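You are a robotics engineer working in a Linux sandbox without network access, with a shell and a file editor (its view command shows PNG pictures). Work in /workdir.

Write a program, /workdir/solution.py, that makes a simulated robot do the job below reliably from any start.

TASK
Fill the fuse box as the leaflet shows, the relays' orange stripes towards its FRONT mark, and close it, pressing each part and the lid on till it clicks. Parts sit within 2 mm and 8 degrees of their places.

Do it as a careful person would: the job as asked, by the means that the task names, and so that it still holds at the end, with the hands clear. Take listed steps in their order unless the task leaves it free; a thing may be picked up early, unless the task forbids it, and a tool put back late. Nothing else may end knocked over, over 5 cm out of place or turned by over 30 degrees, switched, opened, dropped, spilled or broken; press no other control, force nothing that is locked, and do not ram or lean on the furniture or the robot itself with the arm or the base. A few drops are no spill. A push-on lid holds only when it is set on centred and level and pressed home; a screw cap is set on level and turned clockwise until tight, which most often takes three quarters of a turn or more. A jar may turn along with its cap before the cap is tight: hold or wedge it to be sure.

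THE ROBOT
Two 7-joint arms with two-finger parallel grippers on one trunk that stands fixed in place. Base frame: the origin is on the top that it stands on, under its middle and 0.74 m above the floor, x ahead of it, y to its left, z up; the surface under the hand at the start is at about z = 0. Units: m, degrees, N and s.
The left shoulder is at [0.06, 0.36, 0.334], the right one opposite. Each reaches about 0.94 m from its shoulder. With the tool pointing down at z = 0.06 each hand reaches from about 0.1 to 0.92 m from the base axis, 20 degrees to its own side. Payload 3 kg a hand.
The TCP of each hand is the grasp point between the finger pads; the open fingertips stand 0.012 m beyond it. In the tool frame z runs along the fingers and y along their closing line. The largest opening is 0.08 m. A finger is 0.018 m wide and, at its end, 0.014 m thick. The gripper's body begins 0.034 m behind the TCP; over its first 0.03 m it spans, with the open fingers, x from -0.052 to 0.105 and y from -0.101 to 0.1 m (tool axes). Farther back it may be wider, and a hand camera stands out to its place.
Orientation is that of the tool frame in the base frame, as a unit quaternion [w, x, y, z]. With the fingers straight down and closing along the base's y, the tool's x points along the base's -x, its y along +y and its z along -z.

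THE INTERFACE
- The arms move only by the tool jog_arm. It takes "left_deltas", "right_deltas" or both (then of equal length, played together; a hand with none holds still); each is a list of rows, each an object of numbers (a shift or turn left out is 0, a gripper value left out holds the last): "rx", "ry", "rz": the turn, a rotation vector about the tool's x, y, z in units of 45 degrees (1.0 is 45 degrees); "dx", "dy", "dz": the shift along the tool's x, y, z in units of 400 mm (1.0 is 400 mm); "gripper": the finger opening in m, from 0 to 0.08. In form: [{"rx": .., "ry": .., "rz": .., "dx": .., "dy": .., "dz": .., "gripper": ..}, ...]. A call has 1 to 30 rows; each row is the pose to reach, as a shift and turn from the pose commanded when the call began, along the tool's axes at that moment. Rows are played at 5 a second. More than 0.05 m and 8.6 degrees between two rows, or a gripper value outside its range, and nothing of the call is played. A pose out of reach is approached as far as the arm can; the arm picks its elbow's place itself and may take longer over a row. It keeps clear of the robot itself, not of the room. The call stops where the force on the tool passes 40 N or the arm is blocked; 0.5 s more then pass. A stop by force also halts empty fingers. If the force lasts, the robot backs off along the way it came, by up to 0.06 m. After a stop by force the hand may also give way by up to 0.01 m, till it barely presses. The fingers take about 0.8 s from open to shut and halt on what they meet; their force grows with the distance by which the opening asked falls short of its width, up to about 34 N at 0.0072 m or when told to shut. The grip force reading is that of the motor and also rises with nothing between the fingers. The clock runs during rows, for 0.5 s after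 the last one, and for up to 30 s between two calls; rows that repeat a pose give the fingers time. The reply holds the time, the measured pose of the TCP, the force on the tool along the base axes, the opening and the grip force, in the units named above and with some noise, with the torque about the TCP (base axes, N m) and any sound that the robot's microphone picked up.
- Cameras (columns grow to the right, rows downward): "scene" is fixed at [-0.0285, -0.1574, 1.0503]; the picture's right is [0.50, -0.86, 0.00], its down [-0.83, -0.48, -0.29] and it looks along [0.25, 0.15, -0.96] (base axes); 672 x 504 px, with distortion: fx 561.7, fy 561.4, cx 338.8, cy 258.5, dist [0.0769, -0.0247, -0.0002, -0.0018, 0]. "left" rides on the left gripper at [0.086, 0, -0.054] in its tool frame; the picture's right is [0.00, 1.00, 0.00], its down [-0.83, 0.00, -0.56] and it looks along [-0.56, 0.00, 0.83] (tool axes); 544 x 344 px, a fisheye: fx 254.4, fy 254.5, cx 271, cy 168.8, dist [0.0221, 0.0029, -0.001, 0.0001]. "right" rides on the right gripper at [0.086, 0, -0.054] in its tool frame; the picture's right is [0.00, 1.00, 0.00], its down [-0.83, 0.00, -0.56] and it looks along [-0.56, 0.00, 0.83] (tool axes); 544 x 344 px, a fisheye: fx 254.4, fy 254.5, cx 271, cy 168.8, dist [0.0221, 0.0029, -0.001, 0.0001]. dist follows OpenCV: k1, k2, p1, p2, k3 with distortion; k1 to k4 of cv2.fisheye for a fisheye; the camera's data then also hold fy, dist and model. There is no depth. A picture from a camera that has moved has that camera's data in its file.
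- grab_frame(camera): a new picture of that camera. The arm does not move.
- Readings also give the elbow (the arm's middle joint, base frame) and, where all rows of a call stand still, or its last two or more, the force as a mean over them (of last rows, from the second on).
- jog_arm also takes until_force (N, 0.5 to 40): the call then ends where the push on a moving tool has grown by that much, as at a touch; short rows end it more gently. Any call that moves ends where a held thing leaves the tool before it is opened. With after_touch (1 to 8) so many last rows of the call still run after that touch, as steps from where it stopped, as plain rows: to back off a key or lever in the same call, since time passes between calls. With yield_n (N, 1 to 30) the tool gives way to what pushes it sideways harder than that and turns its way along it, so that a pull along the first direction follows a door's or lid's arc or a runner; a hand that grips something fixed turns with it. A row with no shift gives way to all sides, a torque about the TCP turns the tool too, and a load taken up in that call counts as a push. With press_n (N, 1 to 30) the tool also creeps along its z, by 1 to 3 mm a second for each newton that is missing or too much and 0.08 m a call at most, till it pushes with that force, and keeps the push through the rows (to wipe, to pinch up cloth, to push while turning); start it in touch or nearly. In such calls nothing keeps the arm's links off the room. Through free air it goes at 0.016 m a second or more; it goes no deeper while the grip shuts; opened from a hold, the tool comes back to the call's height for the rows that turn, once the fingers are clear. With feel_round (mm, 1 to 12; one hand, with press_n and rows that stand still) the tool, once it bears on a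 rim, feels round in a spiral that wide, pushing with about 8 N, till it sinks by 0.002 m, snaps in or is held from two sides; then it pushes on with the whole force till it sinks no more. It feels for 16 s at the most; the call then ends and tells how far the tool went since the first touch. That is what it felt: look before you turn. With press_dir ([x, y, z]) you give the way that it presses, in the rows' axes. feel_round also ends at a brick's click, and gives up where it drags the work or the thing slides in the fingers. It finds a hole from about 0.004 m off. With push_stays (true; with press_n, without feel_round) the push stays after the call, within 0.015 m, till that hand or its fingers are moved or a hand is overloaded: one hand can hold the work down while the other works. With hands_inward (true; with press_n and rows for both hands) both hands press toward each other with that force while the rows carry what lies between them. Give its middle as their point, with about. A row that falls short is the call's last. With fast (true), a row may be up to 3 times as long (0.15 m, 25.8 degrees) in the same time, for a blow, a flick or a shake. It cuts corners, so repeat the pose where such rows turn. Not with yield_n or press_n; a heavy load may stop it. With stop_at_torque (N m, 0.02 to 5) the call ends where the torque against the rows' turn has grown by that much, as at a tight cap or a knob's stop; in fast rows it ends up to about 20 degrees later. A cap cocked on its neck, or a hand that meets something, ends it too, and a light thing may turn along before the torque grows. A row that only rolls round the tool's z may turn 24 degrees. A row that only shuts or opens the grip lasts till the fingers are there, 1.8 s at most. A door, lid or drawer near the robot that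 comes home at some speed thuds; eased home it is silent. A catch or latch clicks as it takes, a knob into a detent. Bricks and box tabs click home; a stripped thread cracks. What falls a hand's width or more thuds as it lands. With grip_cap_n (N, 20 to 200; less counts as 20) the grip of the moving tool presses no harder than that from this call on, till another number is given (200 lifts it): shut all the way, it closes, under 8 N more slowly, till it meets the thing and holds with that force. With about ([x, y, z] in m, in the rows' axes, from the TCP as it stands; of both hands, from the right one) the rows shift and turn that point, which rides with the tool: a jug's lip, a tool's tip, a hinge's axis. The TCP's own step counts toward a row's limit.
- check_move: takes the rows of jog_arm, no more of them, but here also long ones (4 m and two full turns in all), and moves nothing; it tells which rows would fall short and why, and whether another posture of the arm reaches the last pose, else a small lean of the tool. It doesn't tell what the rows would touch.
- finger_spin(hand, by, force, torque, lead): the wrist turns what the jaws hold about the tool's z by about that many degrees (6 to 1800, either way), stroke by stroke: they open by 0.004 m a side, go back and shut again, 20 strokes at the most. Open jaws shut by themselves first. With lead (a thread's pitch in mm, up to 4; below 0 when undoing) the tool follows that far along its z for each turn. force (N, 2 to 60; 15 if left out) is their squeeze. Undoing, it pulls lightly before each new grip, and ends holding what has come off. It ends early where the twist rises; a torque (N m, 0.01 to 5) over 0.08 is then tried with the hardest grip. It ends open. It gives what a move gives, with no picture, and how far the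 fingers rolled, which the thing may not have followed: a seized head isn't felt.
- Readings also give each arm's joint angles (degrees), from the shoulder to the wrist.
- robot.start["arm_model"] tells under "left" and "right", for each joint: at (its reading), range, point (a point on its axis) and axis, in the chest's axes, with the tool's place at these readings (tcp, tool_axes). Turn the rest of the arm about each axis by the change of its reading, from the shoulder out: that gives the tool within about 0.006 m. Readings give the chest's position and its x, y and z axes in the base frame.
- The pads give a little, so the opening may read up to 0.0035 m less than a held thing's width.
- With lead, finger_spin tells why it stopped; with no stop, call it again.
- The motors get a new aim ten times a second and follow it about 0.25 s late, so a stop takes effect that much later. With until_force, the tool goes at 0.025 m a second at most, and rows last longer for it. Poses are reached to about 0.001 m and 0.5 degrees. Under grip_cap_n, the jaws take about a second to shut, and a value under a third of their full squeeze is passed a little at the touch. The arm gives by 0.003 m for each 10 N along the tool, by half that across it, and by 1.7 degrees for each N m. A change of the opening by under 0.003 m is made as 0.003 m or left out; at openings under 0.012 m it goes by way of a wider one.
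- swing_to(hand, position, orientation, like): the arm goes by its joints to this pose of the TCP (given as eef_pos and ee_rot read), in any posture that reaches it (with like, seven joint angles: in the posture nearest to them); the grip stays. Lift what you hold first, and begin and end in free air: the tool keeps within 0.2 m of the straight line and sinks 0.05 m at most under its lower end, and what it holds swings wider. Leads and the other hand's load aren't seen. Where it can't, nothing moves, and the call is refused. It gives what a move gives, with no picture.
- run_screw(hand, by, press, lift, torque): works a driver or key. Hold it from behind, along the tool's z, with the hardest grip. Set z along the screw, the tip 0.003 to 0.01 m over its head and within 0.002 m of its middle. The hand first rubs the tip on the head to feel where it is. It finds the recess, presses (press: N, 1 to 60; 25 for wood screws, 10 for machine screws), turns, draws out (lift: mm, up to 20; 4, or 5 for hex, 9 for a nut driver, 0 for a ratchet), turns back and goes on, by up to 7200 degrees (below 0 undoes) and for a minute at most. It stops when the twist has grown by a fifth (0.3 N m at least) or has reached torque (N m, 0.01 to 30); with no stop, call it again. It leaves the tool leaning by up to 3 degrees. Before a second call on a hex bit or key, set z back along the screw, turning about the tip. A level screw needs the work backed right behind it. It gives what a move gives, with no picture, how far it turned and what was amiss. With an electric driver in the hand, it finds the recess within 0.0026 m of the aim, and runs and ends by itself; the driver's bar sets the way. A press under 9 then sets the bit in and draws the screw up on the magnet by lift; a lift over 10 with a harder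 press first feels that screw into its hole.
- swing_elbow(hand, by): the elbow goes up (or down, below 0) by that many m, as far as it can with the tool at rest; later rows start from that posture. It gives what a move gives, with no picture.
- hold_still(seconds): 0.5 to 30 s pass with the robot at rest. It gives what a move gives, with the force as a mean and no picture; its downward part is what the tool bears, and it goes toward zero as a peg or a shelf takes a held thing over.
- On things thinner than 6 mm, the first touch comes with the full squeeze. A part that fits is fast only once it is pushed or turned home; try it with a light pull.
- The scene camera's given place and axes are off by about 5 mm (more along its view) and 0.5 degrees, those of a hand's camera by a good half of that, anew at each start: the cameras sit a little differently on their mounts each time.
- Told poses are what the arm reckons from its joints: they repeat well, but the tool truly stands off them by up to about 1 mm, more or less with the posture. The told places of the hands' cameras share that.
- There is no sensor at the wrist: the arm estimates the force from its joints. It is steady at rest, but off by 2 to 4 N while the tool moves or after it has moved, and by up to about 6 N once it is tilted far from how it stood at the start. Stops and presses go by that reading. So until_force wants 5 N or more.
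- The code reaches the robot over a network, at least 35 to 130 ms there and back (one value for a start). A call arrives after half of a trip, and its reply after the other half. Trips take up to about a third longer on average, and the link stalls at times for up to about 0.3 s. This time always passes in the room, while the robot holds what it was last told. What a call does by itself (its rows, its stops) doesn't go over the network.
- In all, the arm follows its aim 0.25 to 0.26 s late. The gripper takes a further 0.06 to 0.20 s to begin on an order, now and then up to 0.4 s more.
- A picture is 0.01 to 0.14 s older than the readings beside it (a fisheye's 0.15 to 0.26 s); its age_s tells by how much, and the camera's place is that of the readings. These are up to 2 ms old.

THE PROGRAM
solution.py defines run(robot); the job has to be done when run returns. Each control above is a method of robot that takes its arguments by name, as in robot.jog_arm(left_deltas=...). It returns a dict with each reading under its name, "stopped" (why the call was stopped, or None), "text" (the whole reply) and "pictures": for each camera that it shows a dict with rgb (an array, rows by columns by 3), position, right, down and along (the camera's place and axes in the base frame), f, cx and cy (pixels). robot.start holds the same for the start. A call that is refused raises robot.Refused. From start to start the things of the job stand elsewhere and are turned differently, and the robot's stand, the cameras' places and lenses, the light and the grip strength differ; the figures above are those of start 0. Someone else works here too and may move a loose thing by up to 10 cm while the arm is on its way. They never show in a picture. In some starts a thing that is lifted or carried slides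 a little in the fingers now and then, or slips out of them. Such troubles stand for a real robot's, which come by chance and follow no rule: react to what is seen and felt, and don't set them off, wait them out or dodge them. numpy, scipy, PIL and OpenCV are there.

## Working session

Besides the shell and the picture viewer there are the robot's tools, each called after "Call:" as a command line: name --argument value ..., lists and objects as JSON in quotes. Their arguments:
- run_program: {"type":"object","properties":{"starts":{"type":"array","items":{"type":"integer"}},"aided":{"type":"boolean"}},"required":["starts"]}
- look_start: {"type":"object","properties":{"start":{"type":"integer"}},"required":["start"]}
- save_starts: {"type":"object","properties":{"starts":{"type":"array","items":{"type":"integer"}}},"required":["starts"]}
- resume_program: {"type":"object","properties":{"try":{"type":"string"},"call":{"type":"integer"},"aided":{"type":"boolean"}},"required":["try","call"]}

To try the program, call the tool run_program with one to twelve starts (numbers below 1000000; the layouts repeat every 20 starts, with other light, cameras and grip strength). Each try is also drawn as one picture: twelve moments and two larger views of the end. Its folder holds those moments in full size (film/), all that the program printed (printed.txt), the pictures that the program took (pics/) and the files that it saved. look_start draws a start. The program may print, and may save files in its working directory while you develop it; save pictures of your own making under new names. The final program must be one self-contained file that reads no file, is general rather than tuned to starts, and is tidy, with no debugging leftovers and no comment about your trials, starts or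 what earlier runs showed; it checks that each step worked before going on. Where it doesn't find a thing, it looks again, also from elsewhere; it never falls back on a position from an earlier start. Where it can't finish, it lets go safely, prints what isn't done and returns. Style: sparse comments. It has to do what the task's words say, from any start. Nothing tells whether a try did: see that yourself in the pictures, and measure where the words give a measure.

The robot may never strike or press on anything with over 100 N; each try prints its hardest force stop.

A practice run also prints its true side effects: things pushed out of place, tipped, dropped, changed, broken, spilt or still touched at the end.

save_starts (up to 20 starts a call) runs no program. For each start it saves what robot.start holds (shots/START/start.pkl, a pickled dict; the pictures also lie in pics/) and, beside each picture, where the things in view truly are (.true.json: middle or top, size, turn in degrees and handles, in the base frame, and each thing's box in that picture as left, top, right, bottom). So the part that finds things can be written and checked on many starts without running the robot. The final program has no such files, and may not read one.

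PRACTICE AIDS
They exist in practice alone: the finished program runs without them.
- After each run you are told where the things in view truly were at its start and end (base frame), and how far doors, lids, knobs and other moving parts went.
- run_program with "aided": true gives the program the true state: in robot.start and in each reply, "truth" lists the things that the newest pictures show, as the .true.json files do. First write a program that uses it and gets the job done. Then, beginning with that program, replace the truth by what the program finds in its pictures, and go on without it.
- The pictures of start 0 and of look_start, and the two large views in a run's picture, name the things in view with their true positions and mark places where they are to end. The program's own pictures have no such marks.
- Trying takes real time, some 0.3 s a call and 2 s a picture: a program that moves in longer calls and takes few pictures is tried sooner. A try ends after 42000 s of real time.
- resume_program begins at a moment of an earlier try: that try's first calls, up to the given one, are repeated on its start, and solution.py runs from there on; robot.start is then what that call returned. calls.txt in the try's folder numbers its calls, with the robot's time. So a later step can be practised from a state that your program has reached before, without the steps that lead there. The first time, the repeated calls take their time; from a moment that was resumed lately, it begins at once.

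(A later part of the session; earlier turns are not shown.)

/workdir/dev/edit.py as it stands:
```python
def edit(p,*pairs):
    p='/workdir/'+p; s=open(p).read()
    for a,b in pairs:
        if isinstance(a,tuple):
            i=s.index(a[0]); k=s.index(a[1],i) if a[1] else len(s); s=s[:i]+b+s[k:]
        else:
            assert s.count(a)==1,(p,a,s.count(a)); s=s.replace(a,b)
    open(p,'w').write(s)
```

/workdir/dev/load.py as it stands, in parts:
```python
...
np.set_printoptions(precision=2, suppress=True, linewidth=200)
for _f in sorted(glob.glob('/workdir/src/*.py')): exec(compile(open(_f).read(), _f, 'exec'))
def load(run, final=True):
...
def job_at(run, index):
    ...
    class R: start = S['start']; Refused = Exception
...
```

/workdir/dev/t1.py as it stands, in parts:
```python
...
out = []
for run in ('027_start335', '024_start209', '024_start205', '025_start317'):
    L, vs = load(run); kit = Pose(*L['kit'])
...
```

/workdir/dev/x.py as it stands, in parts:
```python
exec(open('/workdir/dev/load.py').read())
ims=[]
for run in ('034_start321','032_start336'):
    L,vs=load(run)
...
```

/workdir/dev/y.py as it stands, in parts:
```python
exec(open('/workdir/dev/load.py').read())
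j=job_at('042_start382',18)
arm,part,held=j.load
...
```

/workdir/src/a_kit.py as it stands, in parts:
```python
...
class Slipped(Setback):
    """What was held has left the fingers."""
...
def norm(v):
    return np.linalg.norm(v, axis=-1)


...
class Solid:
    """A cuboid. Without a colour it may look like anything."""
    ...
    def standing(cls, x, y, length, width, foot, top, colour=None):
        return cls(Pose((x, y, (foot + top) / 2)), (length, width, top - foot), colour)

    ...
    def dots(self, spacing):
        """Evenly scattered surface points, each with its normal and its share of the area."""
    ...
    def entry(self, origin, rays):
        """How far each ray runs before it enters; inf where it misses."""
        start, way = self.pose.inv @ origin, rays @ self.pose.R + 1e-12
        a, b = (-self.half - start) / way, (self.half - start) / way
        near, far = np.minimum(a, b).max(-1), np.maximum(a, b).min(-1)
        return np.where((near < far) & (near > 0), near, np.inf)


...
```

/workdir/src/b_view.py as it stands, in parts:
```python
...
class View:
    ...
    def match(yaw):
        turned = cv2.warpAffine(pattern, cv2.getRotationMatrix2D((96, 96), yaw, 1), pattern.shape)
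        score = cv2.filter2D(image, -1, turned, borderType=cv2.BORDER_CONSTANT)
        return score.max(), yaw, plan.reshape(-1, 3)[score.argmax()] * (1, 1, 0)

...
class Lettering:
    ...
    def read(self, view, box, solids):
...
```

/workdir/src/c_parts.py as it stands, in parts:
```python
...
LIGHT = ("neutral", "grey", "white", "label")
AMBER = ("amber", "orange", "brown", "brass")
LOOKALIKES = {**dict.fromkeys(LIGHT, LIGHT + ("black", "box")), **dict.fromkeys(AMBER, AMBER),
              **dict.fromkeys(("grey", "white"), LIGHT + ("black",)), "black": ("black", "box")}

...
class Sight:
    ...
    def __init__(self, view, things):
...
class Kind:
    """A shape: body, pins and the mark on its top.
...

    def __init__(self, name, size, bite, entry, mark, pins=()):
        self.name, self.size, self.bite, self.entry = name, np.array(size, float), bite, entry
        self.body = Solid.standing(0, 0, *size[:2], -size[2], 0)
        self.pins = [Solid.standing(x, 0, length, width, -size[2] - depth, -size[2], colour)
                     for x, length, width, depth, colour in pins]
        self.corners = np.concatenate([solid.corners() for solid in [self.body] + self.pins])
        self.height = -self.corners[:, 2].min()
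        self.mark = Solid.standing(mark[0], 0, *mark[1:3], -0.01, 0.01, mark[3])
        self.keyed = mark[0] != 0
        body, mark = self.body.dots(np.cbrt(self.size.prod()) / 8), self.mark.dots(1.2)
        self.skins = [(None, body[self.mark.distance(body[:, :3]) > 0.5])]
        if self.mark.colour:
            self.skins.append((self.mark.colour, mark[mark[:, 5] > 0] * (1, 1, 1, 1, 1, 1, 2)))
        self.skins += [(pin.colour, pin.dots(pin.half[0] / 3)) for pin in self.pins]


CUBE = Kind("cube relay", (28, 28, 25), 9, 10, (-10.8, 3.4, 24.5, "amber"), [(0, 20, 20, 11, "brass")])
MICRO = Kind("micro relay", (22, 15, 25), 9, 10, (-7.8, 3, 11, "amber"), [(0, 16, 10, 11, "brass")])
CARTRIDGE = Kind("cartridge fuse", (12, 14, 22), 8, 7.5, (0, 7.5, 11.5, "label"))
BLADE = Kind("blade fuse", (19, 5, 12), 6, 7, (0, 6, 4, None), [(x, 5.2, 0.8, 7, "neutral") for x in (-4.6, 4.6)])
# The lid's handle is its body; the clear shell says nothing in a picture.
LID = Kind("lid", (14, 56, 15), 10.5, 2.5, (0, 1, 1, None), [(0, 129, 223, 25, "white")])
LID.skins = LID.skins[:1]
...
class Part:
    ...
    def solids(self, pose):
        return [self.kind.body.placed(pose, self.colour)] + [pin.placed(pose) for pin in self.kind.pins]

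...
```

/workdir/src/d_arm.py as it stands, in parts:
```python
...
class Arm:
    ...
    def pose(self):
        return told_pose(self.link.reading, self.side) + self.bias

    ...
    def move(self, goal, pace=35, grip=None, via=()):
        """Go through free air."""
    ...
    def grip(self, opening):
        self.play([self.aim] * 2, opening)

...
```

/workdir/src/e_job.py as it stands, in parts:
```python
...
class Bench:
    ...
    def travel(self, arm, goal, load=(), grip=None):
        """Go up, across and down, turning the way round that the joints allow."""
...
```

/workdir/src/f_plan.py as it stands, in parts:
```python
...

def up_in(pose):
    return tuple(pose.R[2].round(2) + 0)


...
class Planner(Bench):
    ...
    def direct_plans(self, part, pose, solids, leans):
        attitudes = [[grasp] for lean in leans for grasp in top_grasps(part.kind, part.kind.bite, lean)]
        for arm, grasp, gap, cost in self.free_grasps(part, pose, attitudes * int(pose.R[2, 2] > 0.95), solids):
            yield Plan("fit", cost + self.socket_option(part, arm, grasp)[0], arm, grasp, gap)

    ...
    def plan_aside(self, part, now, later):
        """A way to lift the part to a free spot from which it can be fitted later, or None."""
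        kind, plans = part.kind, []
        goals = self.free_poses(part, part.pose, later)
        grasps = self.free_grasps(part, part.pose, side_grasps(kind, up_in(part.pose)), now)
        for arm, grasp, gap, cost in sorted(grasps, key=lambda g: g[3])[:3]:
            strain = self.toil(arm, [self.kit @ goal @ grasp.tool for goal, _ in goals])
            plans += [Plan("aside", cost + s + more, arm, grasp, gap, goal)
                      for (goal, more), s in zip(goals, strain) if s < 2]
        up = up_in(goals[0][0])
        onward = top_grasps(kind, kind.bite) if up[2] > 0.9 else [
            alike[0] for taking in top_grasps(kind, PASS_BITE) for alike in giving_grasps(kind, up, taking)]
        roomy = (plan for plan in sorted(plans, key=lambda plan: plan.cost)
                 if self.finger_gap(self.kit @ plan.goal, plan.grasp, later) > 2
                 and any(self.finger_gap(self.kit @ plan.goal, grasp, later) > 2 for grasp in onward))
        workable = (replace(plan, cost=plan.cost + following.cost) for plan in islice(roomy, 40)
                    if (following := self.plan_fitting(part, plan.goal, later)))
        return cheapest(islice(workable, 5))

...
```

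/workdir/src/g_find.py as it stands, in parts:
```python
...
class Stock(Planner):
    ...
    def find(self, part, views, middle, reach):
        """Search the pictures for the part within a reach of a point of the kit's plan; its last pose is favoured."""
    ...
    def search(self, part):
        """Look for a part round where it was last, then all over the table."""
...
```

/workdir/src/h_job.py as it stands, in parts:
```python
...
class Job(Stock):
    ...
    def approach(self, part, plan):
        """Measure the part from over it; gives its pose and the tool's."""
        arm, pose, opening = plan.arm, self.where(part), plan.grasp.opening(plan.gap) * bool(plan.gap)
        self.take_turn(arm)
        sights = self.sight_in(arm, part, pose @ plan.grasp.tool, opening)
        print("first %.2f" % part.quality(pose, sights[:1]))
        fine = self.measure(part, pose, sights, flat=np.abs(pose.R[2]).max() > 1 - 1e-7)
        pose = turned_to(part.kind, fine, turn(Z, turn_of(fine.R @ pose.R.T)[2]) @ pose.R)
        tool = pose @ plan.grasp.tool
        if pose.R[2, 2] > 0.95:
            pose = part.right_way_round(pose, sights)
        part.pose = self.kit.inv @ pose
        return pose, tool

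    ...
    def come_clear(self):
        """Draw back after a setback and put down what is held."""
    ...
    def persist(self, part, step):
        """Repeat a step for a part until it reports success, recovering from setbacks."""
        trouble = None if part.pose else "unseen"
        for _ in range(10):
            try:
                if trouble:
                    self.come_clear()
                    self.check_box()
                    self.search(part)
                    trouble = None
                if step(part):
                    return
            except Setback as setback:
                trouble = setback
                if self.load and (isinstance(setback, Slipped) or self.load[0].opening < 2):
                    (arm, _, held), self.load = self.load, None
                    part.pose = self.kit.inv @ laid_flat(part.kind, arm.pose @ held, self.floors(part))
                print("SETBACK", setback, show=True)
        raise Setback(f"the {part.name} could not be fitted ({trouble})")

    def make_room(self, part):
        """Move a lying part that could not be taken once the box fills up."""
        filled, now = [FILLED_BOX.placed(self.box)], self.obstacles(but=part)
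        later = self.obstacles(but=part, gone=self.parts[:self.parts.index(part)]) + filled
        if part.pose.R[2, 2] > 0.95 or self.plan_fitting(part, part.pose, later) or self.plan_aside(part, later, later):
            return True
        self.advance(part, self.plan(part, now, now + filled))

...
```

```bash
cd /workdir; cp -r src /tmp/src_before_pins; cat > dev/e1.py <<'EOF'
exec(open('/workdir/dev/edit.py').read())
edit('src/c_parts.py',
 ('''    def __init__(self, name, size, bite, entry, mark, pins=()):''','''    def __init__(self, name, size, bite, entry, mark, pins=(), depth=0, metal=None):'''),
 ('''        self.pins = [Solid.standing(x, 0, length, width, -size[2] - depth, -size[2], colour)
                     for x, length, width, depth, colour in pins]
''','''        self.pins = [Solid.standing(*plan, -size[2] - depth, -size[2], metal) for plan in pins]
'''),
 ('''        self.skins += [(pin.colour, pin.dots(pin.half[0] / 3)) for pin in self.pins]
''','''        if self.pins:
            self.skins.append((metal, np.concatenate([pin.dots(pin.half.max() / 4) for pin in self.pins])))
'''),
 (('CUBE = Kind(','CARTRIDGE = Kind('),'''CUBE = Kind("cube relay", (28, 28, 25), 9, 10, (-10.8, 3.4, 24.5, "amber"),
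            [(-8.3, 0, 6.3, 0.8), (0, -8.3, 6.3, 0.8), (0, 8.3, 6.3, 0.8), (8.3, 0, 0.8, 6.3)], 11, "brass")
MICRO = Kind("micro relay", (22, 15, 25), 9, 10, (-7.8, 3, 11, "amber"),
             [(-6, -4.5, 4.8, 0.8), (-6, 4.5, 4.8, 0.8), (1.3, 0, 0.8, 6.3), (8, 0, 0.8, 6.3)], 11, "brass")
'''),
 ('[(x, 5.2, 0.8, 7, "neutral") for x in (-4.6, 4.6)])','[(x, 0, 5.2, 0.8) for x in (-4.6, 4.6)], 7, "neutral")'),
 ('[(0, 129, 223, 25, "white")])','[(0, 0, 129, 223)], 25, "white")'),
 ('''AMBER = ("amber", "orange", "brown", "brass")
LOOKALIKES = {**dict.fromkeys(LIGHT, LIGHT + ("black", "box")), **dict.fromkeys(AMBER, AMBER),
''','''AMBER = ("amber", "orange", "brown", "brass")
LOOKALIKES = {**dict.fromkeys(LIGHT, LIGHT + ("black", "box")), **dict.fromkeys(AMBER, AMBER),
'''))
EOF
python dev/e1.py; cat > dev/findtest.py <<'EOF'
import os
src=open('/workdir/dev/load.py').read()
if os.environ.get('OLD'): src=src.replace('/workdir/src/','/tmp/src_before_pins/')
exec(src)
_p=print
def print(*a,**k): pass
def show(tag,j,part,ok):
    _p(tag,part.name[:11],ok and ((part.pose@part.kind.body.pose.p).round(1),'z',part.pose.R[:,2].round(2),'x',part.pose.R[:,0].round(2)),flush=True)
L,vs=load('042_start359')
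for st,a,b,mid,reach in ((9,55,59,(132,309),(50,50)),(11,62,66,(132,309),(110,110)),(11,78,82,(207,330),(50,50))):
    j=job_at('042_start359',st); part=j.parts[1]; part.pose=None
    show('359 %d (z -1, x +y)'%a,j,part,j.find(part,vs[a:b],mid,reach))
L,vs=load('042_start382')
for keep in (0,1):
    j=job_at('042_start382',8); part=j.parts[2]
    if not keep: part.pose=None
    show('382 (up, -28 235 36)',j,part,j.find(part,vs[36:38],(-28,235),(50,50)))
for run in ('034_start321','032_start336','030_start303','027_start335','025_start317'):
    L,vs=load(run); i=1; S=L['states'][i]
    views=[v for v in vs[L['first']:] if v.entry['call']<=S['call']]
    for k in range(6):
        j=job_at(run,i); part=j.parts[k]
        if part.pose.R[2,2]<0.9999:
            show(run[-3:]+' was',j,part,True); mid=(part.pose@part.kind.body.pose.p)[:2]; part.pose=None
            show(run[-3:]+' now',j,part,j.find(part,views,mid,(30,30)))
EOF
OLD=1 python dev/findtest.py > /tmp/a.txt 2>&1 & python dev/findtest.py 2>&1 | sed 's/array//g'; wait; echo OLD; grep -v was /tmp/a.txt | sed 's/array//g'
```

```text
359 55 (z -1, x +y) grey cube r (([133.6, 308.9,  12.5]), 'z', ([-0., -0., -1.]), 'x', ([ 0.05,  1.  , -0.  ]))
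359 62 (z -1, x +y) grey cube r (([208.6, 330.5,  12.5]), 'z', ([ 0.,  0., -1.]), 'x', ([0.07, 1.  , 0.  ]))
359 78 (z -1, x +y) grey cube r (([208.3, 331.3,  13. ]), 'z', ([ 0.1 , -0.03, -0.99]), 'x', ([-0.05,  1.  , -0.04]))
382 (up, -28 235 36) black cube  (([-29. , 236.7,  27. ]), 'z', ([-0.98,  0.21, -0.  ]), 'x', ([ 0.,  0., -1.]))
382 (up, -28 235 36) black cube  (([-28.3, 234.8,  36.5]), 'z', ([0., 0., 1.]), 'x', ([ 1., -0., -0.]))
321 was blue micro  (([127.3, 199.1,  19.5]), 'z', ([-0.78,  0.63, -0.  ]), 'x', ([-0.63, -0.78, -0.  ]))
321 now blue micro  (([127.5, 198.8,  19.5]), 'z', ([-0.78,  0.63, -0.  ]), 'x', ([-0.63, -0.78,  0.  ]))
336 was blue micro  (([ 94. , 195.1,  19.5]), 'z', ([-0.98,  0.19,  0.  ]), 'x', ([0.19, 0.98, 0.  ]))
336 now blue micro  (([ 94.1, 195.1,  19.5]), 'z', ([-0.98,  0.19,  0.  ]), 'x', ([ 0.19,  0.98, -0.  ]))
303 was blue micro  (([ 24.6, 199.6,  19.5]), 'z', ([ 0.75,  0.66, -0.  ]), 'x', ([ 0.66, -0.75,  0.  ]))
303 now blue micro  (([ 24.6, 199.5,  19.5]), 'z', ([ 0.75,  0.66, -0.  ]), 'x', ([ 0.66, -0.75, -0.  ]))
303 was blue micro  (([130.4, 196. ,  19.5]), 'z', ([ 0.89, -0.46, -0.  ]), 'x', ([ 0.46,  0.89, -0.  ]))
303 now blue micro  (([130.4, 196.2,  19.5]), 'z', ([ 0.9 , -0.44,  0.  ]), 'x', ([-0.44, -0.9 ,  0.  ]))
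OLD
359 55 (z -1, x +y) grey cube r (([133.3, 307.8,  14. ]), 'z', ([0.04, 1.  , 0.  ]), 'x', ([ 1.  , -0.04, -0.  ]))
359 62 (z -1, x +y) grey cube r False
359 78 (z -1, x +y) grey cube r False
382 (up, -28 235 36) black cube  (([-27.8, 235.8,  30.3]), 'z', ([ 0.99, -0.1 ,  0.05]), 'x', ([-0.06, -0.02,  1.  ]))
382 (up, -28 235 36) black cube  (([-28.2, 234.9,  36.5]), 'z', ([ 0., -0.,  1.]), 'x', ([1., 0., 0.]))
321 now blue micro  (([127.3, 199. ,  19.5]), 'z', ([-0.77,  0.63, -0.  ]), 'x', ([-0.63, -0.77,  0.  ]))
336 now blue micro  (([ 94.1, 195.1,  19.5]), 'z', ([-0.98,  0.19,  0.  ]), 'x', ([ 0.19,  0.98, -0.  ]))
303 now blue micro  (([ 24.6, 199.6,  19.5]), 'z', ([ 0.75,  0.66, -0.  ]), 'x', ([ 0.66, -0.75,  0.  ]))
303 now blue micro  (([130.6, 195.9,  19.5]), 'z', ([ 0.88, -0.47,  0.  ]), 'x', ([ 0.47,  0.88, -0.  ]))
```

```bash
cd /workdir; python - <<'EOF'
import glob,re
tot=0
for f in sorted(glob.glob('runs/0[2-4]*/log.txt')):
    L=open(f).read().split('\n')
    n=sum(l.startswith('PLAN') for l in L); ev=[]
    for i,l in enumerate(L):
        if l.startswith('SETBACK') and 'slipped' in l:
            plan=[x for x in L[:i] if x.startswith('PLAN')]
            held=[k for k in range(i) if L[k].startswith('held')]
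            if not plan or not held: continue
            mv=[x for x in L[held[-1]:i] if re.match(r'  \d+ \d+s',x)]
            nxt=[x for x in L[i:i+4] if re.match(r'  \d+ \d+s',x)]
            p0=re.search(r'p\[(.*?)\]',L[held[-1]-1] if 'p[' in L[held[-1]-1] else (mv or ['p[0 0 0]'])[0]).group(1).split()
            p1=re.search(r'p\[(.*?)\]',nxt[0]).group(1).split() if nxt else p0
            d=[round(float(b)-float(a)) for a,b in zip(p0,p1)]
            ev.append('%s/%s mv%d d%s'%(plan[-1].split()[1][:3]+plan[-1].split()[2][:4],plan[-1].split()[-3],len(mv),d))
    if n>8: tot+=n; print(f.split('/')[1][-3:],n,'; '.join(ev))
print(tot)
EOF
cat dev/resume.py
```

```text
205 18 
205 31 
209 31 blacube/fit mv1 d[0, 0, 81]; blublad/aside mv1 d[0, -1, 89]
302 14 
317 21 
308 21 blublad/fit mv7 d[107, 358, 99]
322 14 pincart/pass mv8 d[110, 143, 356]
335 22 
303 29 
328 17 blublad/fit mv4 d[0, 1, 42]; blublad/fit mv3 d[3, 1, 39]
342 16 
320 32 
348 39 
362 32 pincart/pass mv2 d[-101, -97, 75]; blalid/fit mv8 d[116, -342, 358]
329 20 
336 28 
338 44 blucart/pass mv2 d[-50, -97, 77]
327 21 
358 30 
321 26 
331 21 
332 26 
390 21 
339 26 
344 20 
346 20 
353 22 
359 26 grecube/fit mv1 d[-1, 0, 87]
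368 22 
380 22 
382 29 blumicr/fit mv1 d[1, 0, 78]; redcart/fit mv2 d[-49, -50, 98]
761
# resume.py RUN INDEX : writes dev/state.py
import pickle, sys, base64
L = pickle.load(open('/workdir/runs/%s/log.pkl' % sys.argv[1], 'rb'))
S = L['states'][int(sys.argv[2])]
import numpy as np
S['looks'] = (L['looks'] / (np.abs(L['looks']).max((1, 2), keepdims=True) + 1e-12)).astype(np.float16)
open('/workdir/dev/state.py', 'w').write('\n\nimport pickle, base64\nSTATE = pickle.loads(base64.b64decode(%r))\n' % base64.b64encode(pickle.dumps(S)))
print(S['tag'], 'call', S['call'])
```

```bash
cd /workdir; cat > dev/e1.py <<'EOF'
exec(open('/workdir/dev/edit.py').read())
edit('src/f_plan.py',
 ('''def up_in(pose):''','''def stands(pose):
    return pose.R[2, 2] > 0.87


def up_in(pose):'''),
 ('attitudes * int(pose.R[2, 2] > 0.95)','attitudes if stands(pose) else []'),
 ('if up[2] > 0.9 else','if stands(goals[0][0]) else'))
edit('src/h_job.py',
 ('''        if pose.R[2, 2] > 0.95:
''','''        if stands(pose):
'''),
 ('if part.pose.R[2, 2] > 0.95 or','if stands(part.pose) or'))
EOF
python dev/e1.py; cat > dev/exp_drop.py <<'EOF'


_pick, _persist = Job.pick, Job.persist
DROPPED = set()
def pick(self, part, plan):
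    out = _pick(self, part, plan)
    rng = np.random.default_rng([int(abs(self.kit.p[0]) * 1000), self.parts.index(part)])
    if part not in DROPPED and (rng.random() < 0.55 or part is self.lid):
        DROPPED.add(part)
        arm = plan.arm
        way = (self.box @ part.place).p - arm.aim.p
        way[2] = 0
        far = rng.choice([0, 0, 30, 70, 110])
        arm.move(arm.aim + 50 * Z)
        if far:
            self.travel(arm, arm.aim + way / norm(way) * far, part.solids(self.load[2]))
        print("TESTDROP", part.name, far, (self.kit.inv @ arm.pose).p.round())
        arm.grip(arm.opening + 12)
        raise Slipped("test drop of the " + part.name)
    return out
def persist(self, part, step):
    try:
        _persist(self, part, step)
    except Setback as e:
        print("GAVE UP", e, show=True)
        with suppress(Setback):
            self.come_clear()
Job.pick, Job.persist = pick, persist
EOF
sed -i 's/print("SETBACK", setback, show=True)/print("SETBACK", setback, show="test" not in str(setback))/' src/h_job.py; ./build.sh dev/exp_drop.py; python dev/plantest.py 15 17 | cut -c1-120
```

```text
15 brown blade  aside 6.7 l op27/19 gc1.27 yaw169 tilt0 tip12.8 [200. 160.  14.] 13s
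15 brown blade  pass 3.6 r op27/19 gc1.27 yaw-10 tilt0 tip12.8 w5 1s
15 blue blade f aside 5.3 l op27/19 gc0.72 yaw30 tilt0 tip12.8 [200. 160.  14.] 12s
15 blue blade f pass 3.6 r op27/19 gc1.27 yaw0 tilt0 tip12.8 w5 1s
15 r0.9 r0.9 r2.0 r0.9 r1.0 l1.0 r1.0 l1.0 l1.0 l1.0 l1.0 l1.7 l1.3 l1.1 l1.0 l1.3 l1.0 r0.8
17 pink cartrid pass 2.1 l op22/14 gc0.56 yaw-78 tilt0 tip19.0 w12 7s
17 blue blade f aside 6.3 l op22/19 gc1.02 yaw10 tilt0 tip12.8 [175. 160.  14.] 11s
17 blue blade f pass 3.6 r op27/19 gc1.27 yaw40 tilt0 tip12.8 w5 1s
17 r0.9 r0.9 r1.1 r1.1 r1.3 l0.9 l1.0 l1.0 l1.0 l1.0 l1.1 l1.4 l1.0 l1.0 l1.6 l1.0 l1.1 l0.8
```

Call:
run_program --starts '[374,402,367,385]' --aided true

```text
start 374: the program ran to its end; ended at 2491 s after 1361 calls; force stops 3, the hardest at 45 N; side effects: none; picture: runs/043_start374/film.png
truly, at the start (base frame, m): black cube relay middle [0.347, 0.175, 0.031], turned -90.0 degrees; grey cube relay middle [0.417, 0.175, 0.031], turned -90.0 degrees; black cube relay middle [0.277, 0.175, 0.031], turned -90.0 degrees; blue micro relay middle [0.417, 0.108, 0.031], turned -90.0 degrees; white micro relay middle [0.277, 0.108, 0.031], turned -90.0 degrees; blue micro relay middle [0.347, 0.108, 0.031], turned -90.0 degrees; green cartridge fuse middle [0.482, -0.242, 0.023], turned -90.0 degrees; pink cartridge fuse middle [0.432, -0.22, 0.023], turned -90.0 degrees; yellow cartridge fuse middle [0.482, -0.288, 0.023], turned -90.0 degrees; blue cartridge fuse middle [0.432, -0.31, 0.023], turned -90.0 degrees; red cartridge fuse middle [0.432, -0.265, 0.023], turned -90.0 degrees; red blade fuse middle [0.352, -0.248, 0.023], turned -90.0 degrees; blue blade fuse middle [0.277, -0.284, 0.023], turned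 -90.0 degrees; orange blade fuse middle [0.352, -0.32, 0.023], turned -90.0 degrees; yellow blade fuse middle [0.277, -0.212, 0.023], turned -90.0 degrees; red blade fuse middle [0.277, -0.32, 0.023], turned -90.0 degrees
truly, at the end (base frame, m): black cube relay middle [0.347, -0.062, 0.045], turned -90.0 degrees; grey cube relay middle [0.347, -0.018, 0.045], turned -89.0 degrees; black cube relay middle [0.347, 0.026, 0.045], turned -90.0 degrees; blue micro relay middle [0.347, -0.154, 0.045], turned -90.0 degrees; white micro relay middle [0.347, -0.126, 0.045], turned -90.0 degrees; blue micro relay middle [0.347, -0.098, 0.045], turned -90.0 degrees; green cartridge fuse middle [0.306, 0.026, 0.052], turned -90.0 degrees; pink cartridge fuse middle [0.306, -0.017, 0.052], turned -90.0 degrees; yellow cartridge fuse middle [0.306, -0.06, 0.052], turned -90.0 degrees; blue cartridge fuse middle [0.306, -0.103, 0.052], turned -91.0 degrees; red cartridge fuse middle [0.306, -0.146, 0.052], turned -90.0 degrees; red blade fuse middle [0.268, 0.034, 0.049], turned -90.0 degrees; blue blade fuse middle [0.268, 0.007, 0.049], turned -90.0 degrees; orange blade fuse middle [0.268, -0.02, 0.049], turned -90.0 degrees; yellow blade fuse middle [0.269, -0.047, 0.049], turned -90.0 degrees; red blade fuse middle [0.268, -0.074, 0.049], turned -90.0 degrees
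SETBACK a part slipped out of the fingers
SETBACK the fingers met something beside the black lid
SETBACK no room for the right hand
SETBACK no room for the right hand
SETBACK no room for the right hand
SETBACK no room for the right hand
SETBACK no room for the right hand
SETBACK no room for the right hand
SETBACK no room for the right hand
SETBACK no room for the right hand
GAVE UP the black lid could not be fitted (no room for the right hand)
real 2510 cpu 312 views 188

start 402: the program ran to its end; ended at 3981 s after 1904 calls; force stops 2, the hardest at 40 N; side effects: none; picture: runs/043_start402/film.png
truly, at the start (base frame, m): black cube relay middle [0.247, 0.275, 0.031], turned -90.0 degrees; grey cube relay middle [0.317, 0.275, 0.031], turned -90.0 degrees; black cube relay middle [0.177, 0.275, 0.031], turned -90.0 degrees; blue micro relay middle [0.317, 0.208, 0.031], turned -90.0 degrees; white micro relay middle [0.177, 0.208, 0.031], turned -90.0 degrees; blue micro relay middle [0.247, 0.208, 0.031], turned -90.0 degrees; green cartridge fuse middle [0.382, -0.142, 0.023], turned -90.0 degrees; pink cartridge fuse middle [0.313, -0.109, 0.018], turned -3.0 degrees; yellow cartridge fuse middle [0.382, -0.188, 0.023], turned -90.0 degrees; blue cartridge fuse middle [0.332, -0.21, 0.023], turned -90.0 degrees; red cartridge fuse middle [0.332, -0.165, 0.023], turned -90.0 degrees; red blade fuse middle [0.271, -0.132, 0.015], turned 136.0 degrees; blue blade fuse middle [0.177, -0.184, 0.023], turned -90.0 degrees; orange blade fuse middle [0.252, -0.22, 0.023], turned -90.0 degrees; yellow blade fuse middle [0.177, -0.112, 0.023], turned -90.0 degrees; red blade fuse middle [0.177, -0.22, 0.023], turned -90.0 degrees
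truly, at the end (base frame, m): black cube relay middle [0.247, 0.126, 0.045], turned -90.0 degrees; grey cube relay middle [0.247, 0.082, 0.045], turned -90.0 degrees; black cube relay middle [0.247, 0.038, 0.045], turned -90.0 degrees; blue micro relay middle [0.248, -0.054, 0.045], turned -90.0 degrees; white micro relay middle [0.248, -0.026, 0.045], turned -90.0 degrees; blue micro relay middle [0.247, 0.002, 0.045], turned -90.0 degrees; green cartridge fuse middle [0.206, 0.126, 0.052], turned -89.0 degrees; pink cartridge fuse middle [0.206, 0.083, 0.052], turned -90.0 degrees; yellow cartridge fuse middle [0.206, 0.04, 0.052], turned 91.0 degrees; blue cartridge fuse middle [0.206, -0.003, 0.052], turned -90.0 degrees; red cartridge fuse middle [0.207, -0.046, 0.052], turned 91.0 degrees; red blade fuse middle [0.168, 0.026, 0.049], turned 90.0 degrees; blue blade fuse middle [0.169, -0.055, 0.049], turned -90.0 degrees; orange blade fuse middle [0.168, 0.08, 0.049], turned 90.0 degrees; yellow blade fuse middle [0.168, 0.053, 0.049], turned -90.0 degrees; red blade fuse middle [0.168, 0.134, 0.049], turned 90.0 degrees
SETBACK a part slipped out of the fingers
SETBACK a part slipped out of the fingers
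SETBACK a part slipped out of the fingers
SETBACK the right hand was stopped on its way
SETBACK no room for the left hand
SETBACK no room for the left hand
SETBACK no room for the right hand
SETBACK no room for the right hand
SETBACK no room for the left hand
SETBACK a part slipped out of the fingers
SETBACK the red blade fuse is not where it was seen
real 4874 cpu 1532 views 268

start 367: the program ran to its end; ended at 2492 s after 1349 calls; force stops 2, the hardest at 40 N; side effects: none; picture: runs/043_start367/film.png
truly, at the start (base frame, m): black cube relay middle [0.347, 0.275, 0.031], turned -90.0 degrees; grey cube relay middle [0.417, 0.275, 0.031], turned -90.0 degrees; black cube relay middle [0.277, 0.275, 0.031], turned -90.0 degrees; blue micro relay middle [0.417, 0.208, 0.031], turned -90.0 degrees; white micro relay middle [0.277, 0.208, 0.031], turned -90.0 degrees; blue micro relay middle [0.347, 0.208, 0.031], turned -90.0 degrees; green cartridge fuse middle [0.464, -0.123, 0.018], turned -72.0 degrees; pink cartridge fuse middle [0.412, -0.108, 0.018], turned -33.0 degrees; yellow cartridge fuse middle [0.482, -0.188, 0.023], turned -90.0 degrees; blue cartridge fuse middle [0.432, -0.21, 0.023], turned -90.0 degrees; red cartridge fuse middle [0.432, -0.165, 0.023], turned -90.0 degrees; red blade fuse middle [0.352, -0.148, 0.023], turned -90.0 degrees; blue blade fuse middle [0.277, -0.184, 0.023], turned -90.0 degrees; orange blade fuse middle [0.352, -0.22, 0.023], turned -90.0 degrees; yellow blade fuse middle [0.277, -0.112, 0.023], turned -90.0 degrees; red blade fuse middle [0.277, -0.22, 0.023], turned -90.0 degrees
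truly, at the end (base frame, m): black cube relay middle [0.347, 0.038, 0.045], turned -90.0 degrees; grey cube relay middle [0.347, 0.082, 0.045], turned -90.0 degrees; black cube relay middle [0.347, 0.126, 0.045], turned -91.0 degrees; blue micro relay middle [0.347, -0.054, 0.045], turned -90.0 degrees; white micro relay middle [0.347, -0.026, 0.045], turned -90.0 degrees; blue micro relay middle [0.347, 0.002, 0.045], turned -90.0 degrees; green cartridge fuse middle [0.306, 0.126, 0.052], turned 89.0 degrees; pink cartridge fuse middle [0.306, 0.083, 0.052], turned 90.0 degrees; yellow cartridge fuse middle [0.306, 0.04, 0.052], turned -90.0 degrees; blue cartridge fuse middle [0.306, -0.003, 0.052], turned 90.0 degrees; red cartridge fuse middle [0.306, -0.047, 0.052], turned -90.0 degrees; red blade fuse middle [0.269, 0.134, 0.049], turned 90.0 degrees; blue blade fuse middle [0.268, -0.055, 0.049], turned -90.0 degrees; orange blade fuse middle [0.268, 0.08, 0.049], turned -90.0 degrees; yellow blade fuse middle [0.268, 0.053, 0.049], turned 90.0 degrees; red blade fuse middle [0.268, 0.026, 0.049], turned -90.0 degrees
SETBACK the fingers did not close on the green blade fuse
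SETBACK the green blade fuse is not where it was seen
LID [] [305.58  39.56   0.  ]
real 2575 cpu 358 views 190

start 385: the program ran to its end; ended at 2448 s after 1311 calls; force stops 1, the hardest at 40 N; side effects: none; picture: runs/043_start385/film.png
truly, at the start (base frame, m): black cube relay middle [0.297, 0.225, 0.031], turned -90.0 degrees; grey cube relay middle [0.367, 0.225, 0.031], turned -90.0 degrees; black cube relay middle [0.227, 0.225, 0.031], turned -90.0 degrees; blue micro relay middle [0.367, 0.158, 0.031], turned -90.0 degrees; white micro relay middle [0.227, 0.158, 0.031], turned -90.0 degrees; blue micro relay middle [0.297, 0.158, 0.031], turned -90.0 degrees; green cartridge fuse middle [0.432, -0.192, 0.023], turned -90.0 degrees; pink cartridge fuse middle [0.382, -0.17, 0.023], turned -90.0 degrees; yellow cartridge fuse middle [0.432, -0.238, 0.023], turned -90.0 degrees; blue cartridge fuse middle [0.382, -0.26, 0.023], turned -90.0 degrees; red cartridge fuse middle [0.382, -0.215, 0.023], turned -90.0 degrees; red blade fuse middle [0.302, -0.198, 0.023], turned -90.0 degrees; blue blade fuse middle [0.227, -0.234, 0.023], turned -90.0 degrees; orange blade fuse middle [0.302, -0.27, 0.023], turned -90.0 degrees; yellow blade fuse middle [0.227, -0.162, 0.023], turned -90.0 degrees; red blade fuse middle [0.227, -0.27, 0.023], turned -90.0 degrees
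truly, at the end (base frame, m): black cube relay middle [0.298, -0.013, 0.045], turned -90.0 degrees; grey cube relay middle [0.298, 0.031, 0.045], turned -90.0 degrees; black cube relay middle [0.298, 0.075, 0.045], turned -90.0 degrees; white micro relay middle [0.298, -0.077, 0.045], turned -90.0 degrees; blue micro relay middle [0.298, -0.049, 0.045], turned -90.0 degrees; green cartridge fuse middle [0.257, 0.076, 0.052], turned -90.0 degrees; pink cartridge fuse middle [0.257, 0.033, 0.052], turned -90.0 degrees; yellow cartridge fuse middle [0.257, -0.011, 0.052], turned -90.0 degrees; blue cartridge fuse middle [0.257, -0.054, 0.052], turned 90.0 degrees; red cartridge fuse middle [0.257, -0.097, 0.052], turned -90.0 degrees; red blade fuse middle [0.219, 0.084, 0.049], turned -90.0 degrees; blue blade fuse middle [0.22, -0.105, 0.049], turned -90.0 degrees; orange blade fuse middle [0.219, 0.03, 0.049], turned 90.0 degrees; yellow blade fuse middle [0.219, 0.003, 0.049], turned -90.0 degrees; red blade fuse middle [0.219, -0.024, 0.049], turned -90.0 degrees; green blade fuse middle [0.219, -0.051, 0.049], turned 90.0 degrees
LID [] [256.52 -10.88  -0.  ]
real 2654 cpu 281 views 182
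```

```bash
cd /workdir; for s in 374 402 367 385; do echo == $s $(grep -c TESTDROP runs/043_start$s/log.txt); f=runs/043_start$s/log.txt; n=$(grep -n "TESTDROP black lid" $f | cut -d: -f1); tail -n +$n $f | grep -v "^  [0-9]\|^CHECK\|^box\|^board\|^first\|^slide" | cut -c1-170 | head -16; done
```

```text
== 374 9
TESTDROP black lid 110 [ 46.  -1. 116.]
SETBACK test drop of the black lid
measure black lid  q-0.83 rough [5.6 5.4 1.7] [-1.4 -1.1  2.7] fine [4.4 5.  2.4] [ 0.2 -0.5 -0.3]
find black lid 4 [6333] (array([95.75, -0.33, 56.81]), array([-0.11, -0.01, -0.99]), array([ 0.99, -0.  , -0.11]))
PLAN black lid pass right 1.6
measure black lid  q0.88 rough [-2.9  2.  -0.5] [-0.1  0.9 -0.3] fine [-2.7  1.  -1. ] [0.3 0.4 0.2]
held [-0.33  0.   19.81] [  0.   179.94  -0.  ]
measure black lid  q0.77 rough [-1.8 -2.3 -0.2] [-2.6 -0.3  3.1] fine [-0.7 -2.1 -0.2] [ 0.  -0.5  0.6]
SETBACK the fingers met something beside the black lid
SETBACK no room for the right hand
SETBACK no room for the right hand
SETBACK no room for the right hand
SETBACK no room for the right hand
SETBACK no room for the right hand
SETBACK no room for the right hand
SETBACK no room for the right hand
== 402 9
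TESTDROP black lid 0 [155.  -1. 116.]
SETBACK test drop of the black lid
measure black lid  q0.88 rough [ 0.4  0.9 -1. ] [ 0.3  0.6 -1. ] fine [ 0.1 -0.1 -2.1] [-0.  -0.  -0.1]
PLAN black lid fit left 1.7
measure black lid flat q0.89 rough [ 0.2  1.5 -0. ] [-0.  -0.  -0.8] fine [ 0.2 -0.4 -0. ] [-0.  -0.  -0.1]
held [0.02 0.   2.91] [ -0.25   0.25 -90.  ]
insert black lid left labels 21 [ 0.24  0.36 -0.19] [ 1.06 -0.36 -0.19] [0.15 0.01 0.25]
offer (0, 0) 0.7
pressed -0.5 True
RESULT black lid left f0.6 t0.5* e0.5 HOME
real 4874 cpu 1532 views 268
== 367 10
TESTDROP black lid 110 [ 45.   0. 116.]
SETBACK test drop of the black lid
measure black lid  q-0.78 rough [ 7.9 -0.7  0.1] [ 1.6 -0.8 -4.8] fine [ 6.6 -0.8  0. ] [-0.  -1.3  0.1]
find black lid 4 [9160, 4693] (array([96.44, -0.88, 71.8 ]), array([0.1 , 0.04, 0.99]), array([ 0.99, -0.02, -0.1 ]))
PLAN black lid fit right 0.8
measure black lid  q0.95 rough [-0.7  1.2  1.2] [-1.2  0.4 -0.2] fine [-1.6  0.4  1.7] [0.  0.3 0.9]
held [0.3  0.   5.75] [ 0.14  0.14 90.  ]
insert black lid right labels 22 [ 0.35 -0.28  0.05] [ 0.54 -1.19  0.05] [-0.11 -0.02 -0.04]
offer (0, 0) 1.4
pressed 0.3 True
RESULT black lid right f0.2 t0.2* e0.2 HOME
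LID [] [305.58  39.56   0.  ]
real 2575 cpu 358 views 190
== 385 11
TESTDROP black lid 0 [155.   0. 116.]
SETBACK test drop of the black lid
measure black lid  q0.87 rough [ 1.4 -0.2 -1.6] [ 0.3  0.2 -1.1] fine [ 1.  -0.8 -1.7] [-0.1 -0.2 -0.4]
PLAN black lid fit right 0.8
measure black lid flat q0.84 rough [ 0.1  0.5 -0. ] [-0.  -0.  -0.7] fine [-0.4  1.7 -0. ] [-0.   0.  -0.2]
held [-0.61 -0.    2.51] [-0.06 -0.06 90.  ]
insert black lid right labels 24 [ 0.14 -0.04 -0.07] [ 1.08 -0.54 -0.07] [-0.07 -0.03  0.05]
offer (0, 0) 0.6
pressed -0.4 True
RESULT black lid right f0.3 t0.3* e0.3 HOME
LID [] [256.52 -10.88  -0.  ]
real 2654 cpu 281 views 182
```

View /workdir/runs/043_start374/film.png

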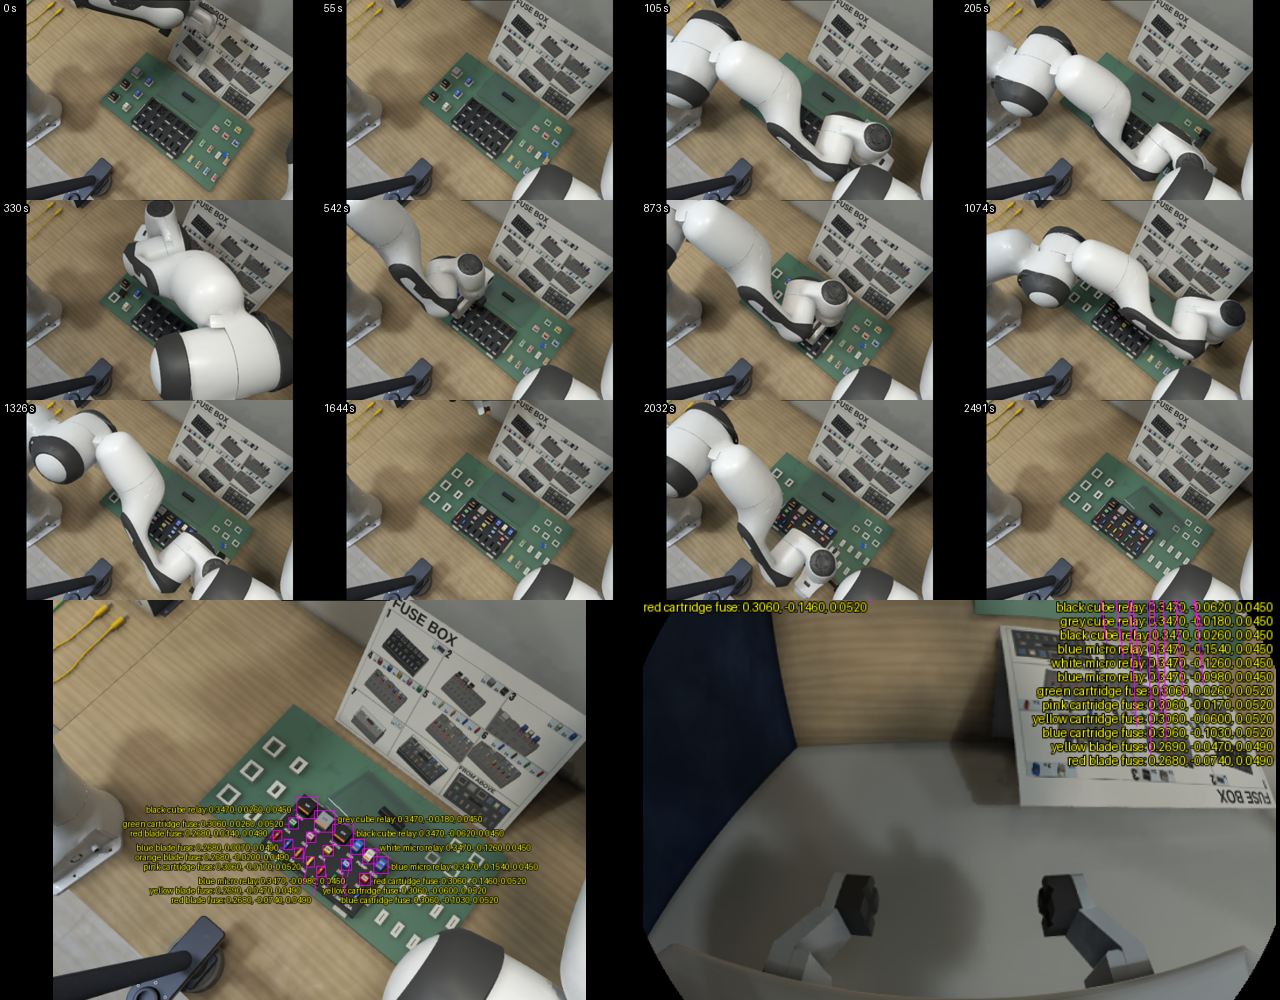

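```bash
cd /workdir; f=runs/043_start402/log.txt; grep -n "SETBACK\|^PLAN\|^TESTDROP\|^find" $f | sed 's/array//g' | cut -c1-140 | sed -n '4,100p'
```

```text
115:PLAN black cube relay fit right 0.9
135:SETBACK a part slipped out of the fingers
153:find black cube relay 4 [2345] (([ 31.  , 177.83,  29.96]), ([ 0.4 , -0.91,  0.07]), ([-0.07,  0.05,  1.  ]))
155:PLAN black cube relay aside right 2.8
174:PLAN black cube relay pass left 1.7
226:SETBACK a part slipped out of the fingers
246:find black cube relay 4 [5976] (([189.97, 221.36,  26.  ]), ([ 0., -1.,  0.]), ([-1., -0.,  0.]))
248:PLAN black cube relay aside right 3.4
270:PLAN black cube relay pass left 1.7
313:SETBACK a part slipped out of the fingers
334:find black cube relay 4 [5427] (([149.57, 170.79,  26.  ]), ([-0.45,  0.89,  0.  ]), ([-0., -0.,  1.]))
336:PLAN black cube relay pass left 1.9
354:TESTDROP black cube relay 110 [64. 99. 92.]
356:SETBACK test drop of the black cube relay
380:find black cube relay 4 [3723] (([ 87.78, 129.88,  12.  ]), ([-0.,  0., -1.]), ([-0.93,  0.37,  0.  ]))
382:PLAN black cube relay pass left 1.9
453:PLAN grey cube relay fit right 0.9
490:PLAN black cube relay aside right 3.1
513:PLAN black cube relay fit left 1.2
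520:SETBACK the right hand was stopped on its way
543:PLAN black cube relay fit right 1.4
564:TESTDROP black cube relay 110 [117. 117. 113.]
566:SETBACK test drop of the black cube relay
587:find black cube relay 4 [5987] (([145.03, 153.76,  26.  ]), ([0.47, 0.88, 0.  ]), ([ 0., -0.,  1.]))
589:PLAN black cube relay aside left 3.3
590:SETBACK no room for the left hand
616:PLAN black cube relay aside left 3.4
617:SETBACK no room for the left hand
643:PLAN black cube relay aside right 3.4
646:SETBACK no room for the right hand
667:PLAN black cube relay aside right 3.2
670:SETBACK no room for the right hand
691:PLAN black cube relay aside left 3.8
692:SETBACK no room for the left hand
716:PLAN black cube relay aside left 3.7
736:PLAN black cube relay pass left 1.9
804:PLAN blue micro relay fit right 1.7
839:PLAN white micro relay fit right 2.4
876:PLAN blue micro relay fit right 1.0
894:TESTDROP blue micro relay 110 [ 84.  60. 117.]
896:SETBACK test drop of the blue micro relay
916:find blue micro relay 4 [5982] (([135.01,  71.12,  48.  ]), ([0.15, 0.99, 0.  ]), ([ 0., -0., -1.]))
918:PLAN blue micro relay pass right 1.7
990:PLAN green cartridge fuse fit right 1.0
1028:PLAN pink cartridge fuse pass left 2.2
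1051:TESTDROP pink cartridge fuse 30 [  94. -118.   94.]
1053:SETBACK test drop of the pink cartridge fuse
1075:find pink cartridge fuse 4 [2632] (([ 115.47, -190.91,   19.  ]), ([ 0.61, -0.79,  0.  ]), ([0.79, 0.61, 0.  ]))
1077:PLAN pink cartridge fuse pass left 2.1
1111:SETBACK a part slipped out of the fingers
1130:find pink cartridge fuse 4 [2721] (([147.36, 187.28,  19.  ]), ([-0.86, -0.51,  0.  ]), ([-0.51,  0.86,  0.  ]))
1132:PLAN pink cartridge fuse pass left 2.4
1197:PLAN yellow cartridge fuse fit right 1.4
1232:PLAN blue cartridge fuse fit left 1.1
1271:PLAN red cartridge fuse fit left 1.1
1289:TESTDROP red cartridge fuse 30 [ 105. -185.  100.]
1291:SETBACK test drop of the red cartridge fuse
1314:PLAN red cartridge fuse fit left 1.4
1349:PLAN red blade fuse fit left 3.0
1365:TESTDROP red blade fuse 30 [ -29. -229.  102.]
1367:SETBACK test drop of the red blade fuse
1398:find red blade fuse 4 [1439] (([   0.03, -223.19,   14.08]), ([ 0.95,  0.2 , -0.23]), ([-0.21,  0.98,  0.  ]))
1400:PLAN red blade fuse aside left 6.7
1420:PLAN red blade fuse pass left 4.3
1489:PLAN blue blade fuse fit right 2.4
1524:PLAN orange blade fuse fit right 3.5
1543:TESTDROP orange blade fuse 70 [  28. -191.  103.]
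1545:SETBACK test drop of the orange blade fuse
1567:find orange blade fuse 4 [645] (([  -8.14, -190.83,   15.44]), ([-0.26, -0.17, -0.95]), ([-0.95,  0.2 ,  0.22]))
1569:PLAN orange blade fuse drag left 0.0
1610:find orange blade fuse 4 [732] (([  -1.37, -192.79,   21.5 ]), ([-0.99, -0.11, -0.  ]), ([ 0., -0., -1.]))
1612:PLAN orange blade fuse pass left 2.9
1680:PLAN yellow blade fuse fit left 2.2
1726:PLAN red blade fuse aside left 5.9
1736:SETBACK the red blade fuse is not where it was seen
1760:find red blade fuse 4 [1910, 1997] (([  89.03, -188.77,   14.5 ]), ([ 0.5 , -0.86, -0.  ]), ([0.86, 0.5 , 0.  ]))
1762:PLAN red blade fuse aside left 6.6
1783:PLAN red blade fuse pass right 4.2
1856:PLAN green blade fuse fit left 1.5
1893:PLAN brown blade fuse fit left 2.2
1932:PLAN blue blade fuse fit left 2.2
1948:TESTDROP blue blade fuse 0 [ -27. -225.  100.]
1950:SETBACK test drop of the blue blade fuse
1987:find blue blade fuse 4 [1945] (([ -38.06, -200.9 ,   15.48]), ([ 0.02,  0.98, -0.18]), ([ 1.  , -0.01,  0.02]))
1989:PLAN blue blade fuse aside left 6.7
2011:PLAN blue blade fuse pass right 4.0
2084:PLAN black lid fit right 1.6
2104:TESTDROP black lid 0 [155.  -1. 116.]
2106:SETBACK test drop of the black lid
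2128:PLAN black lid fit left 1.7
```

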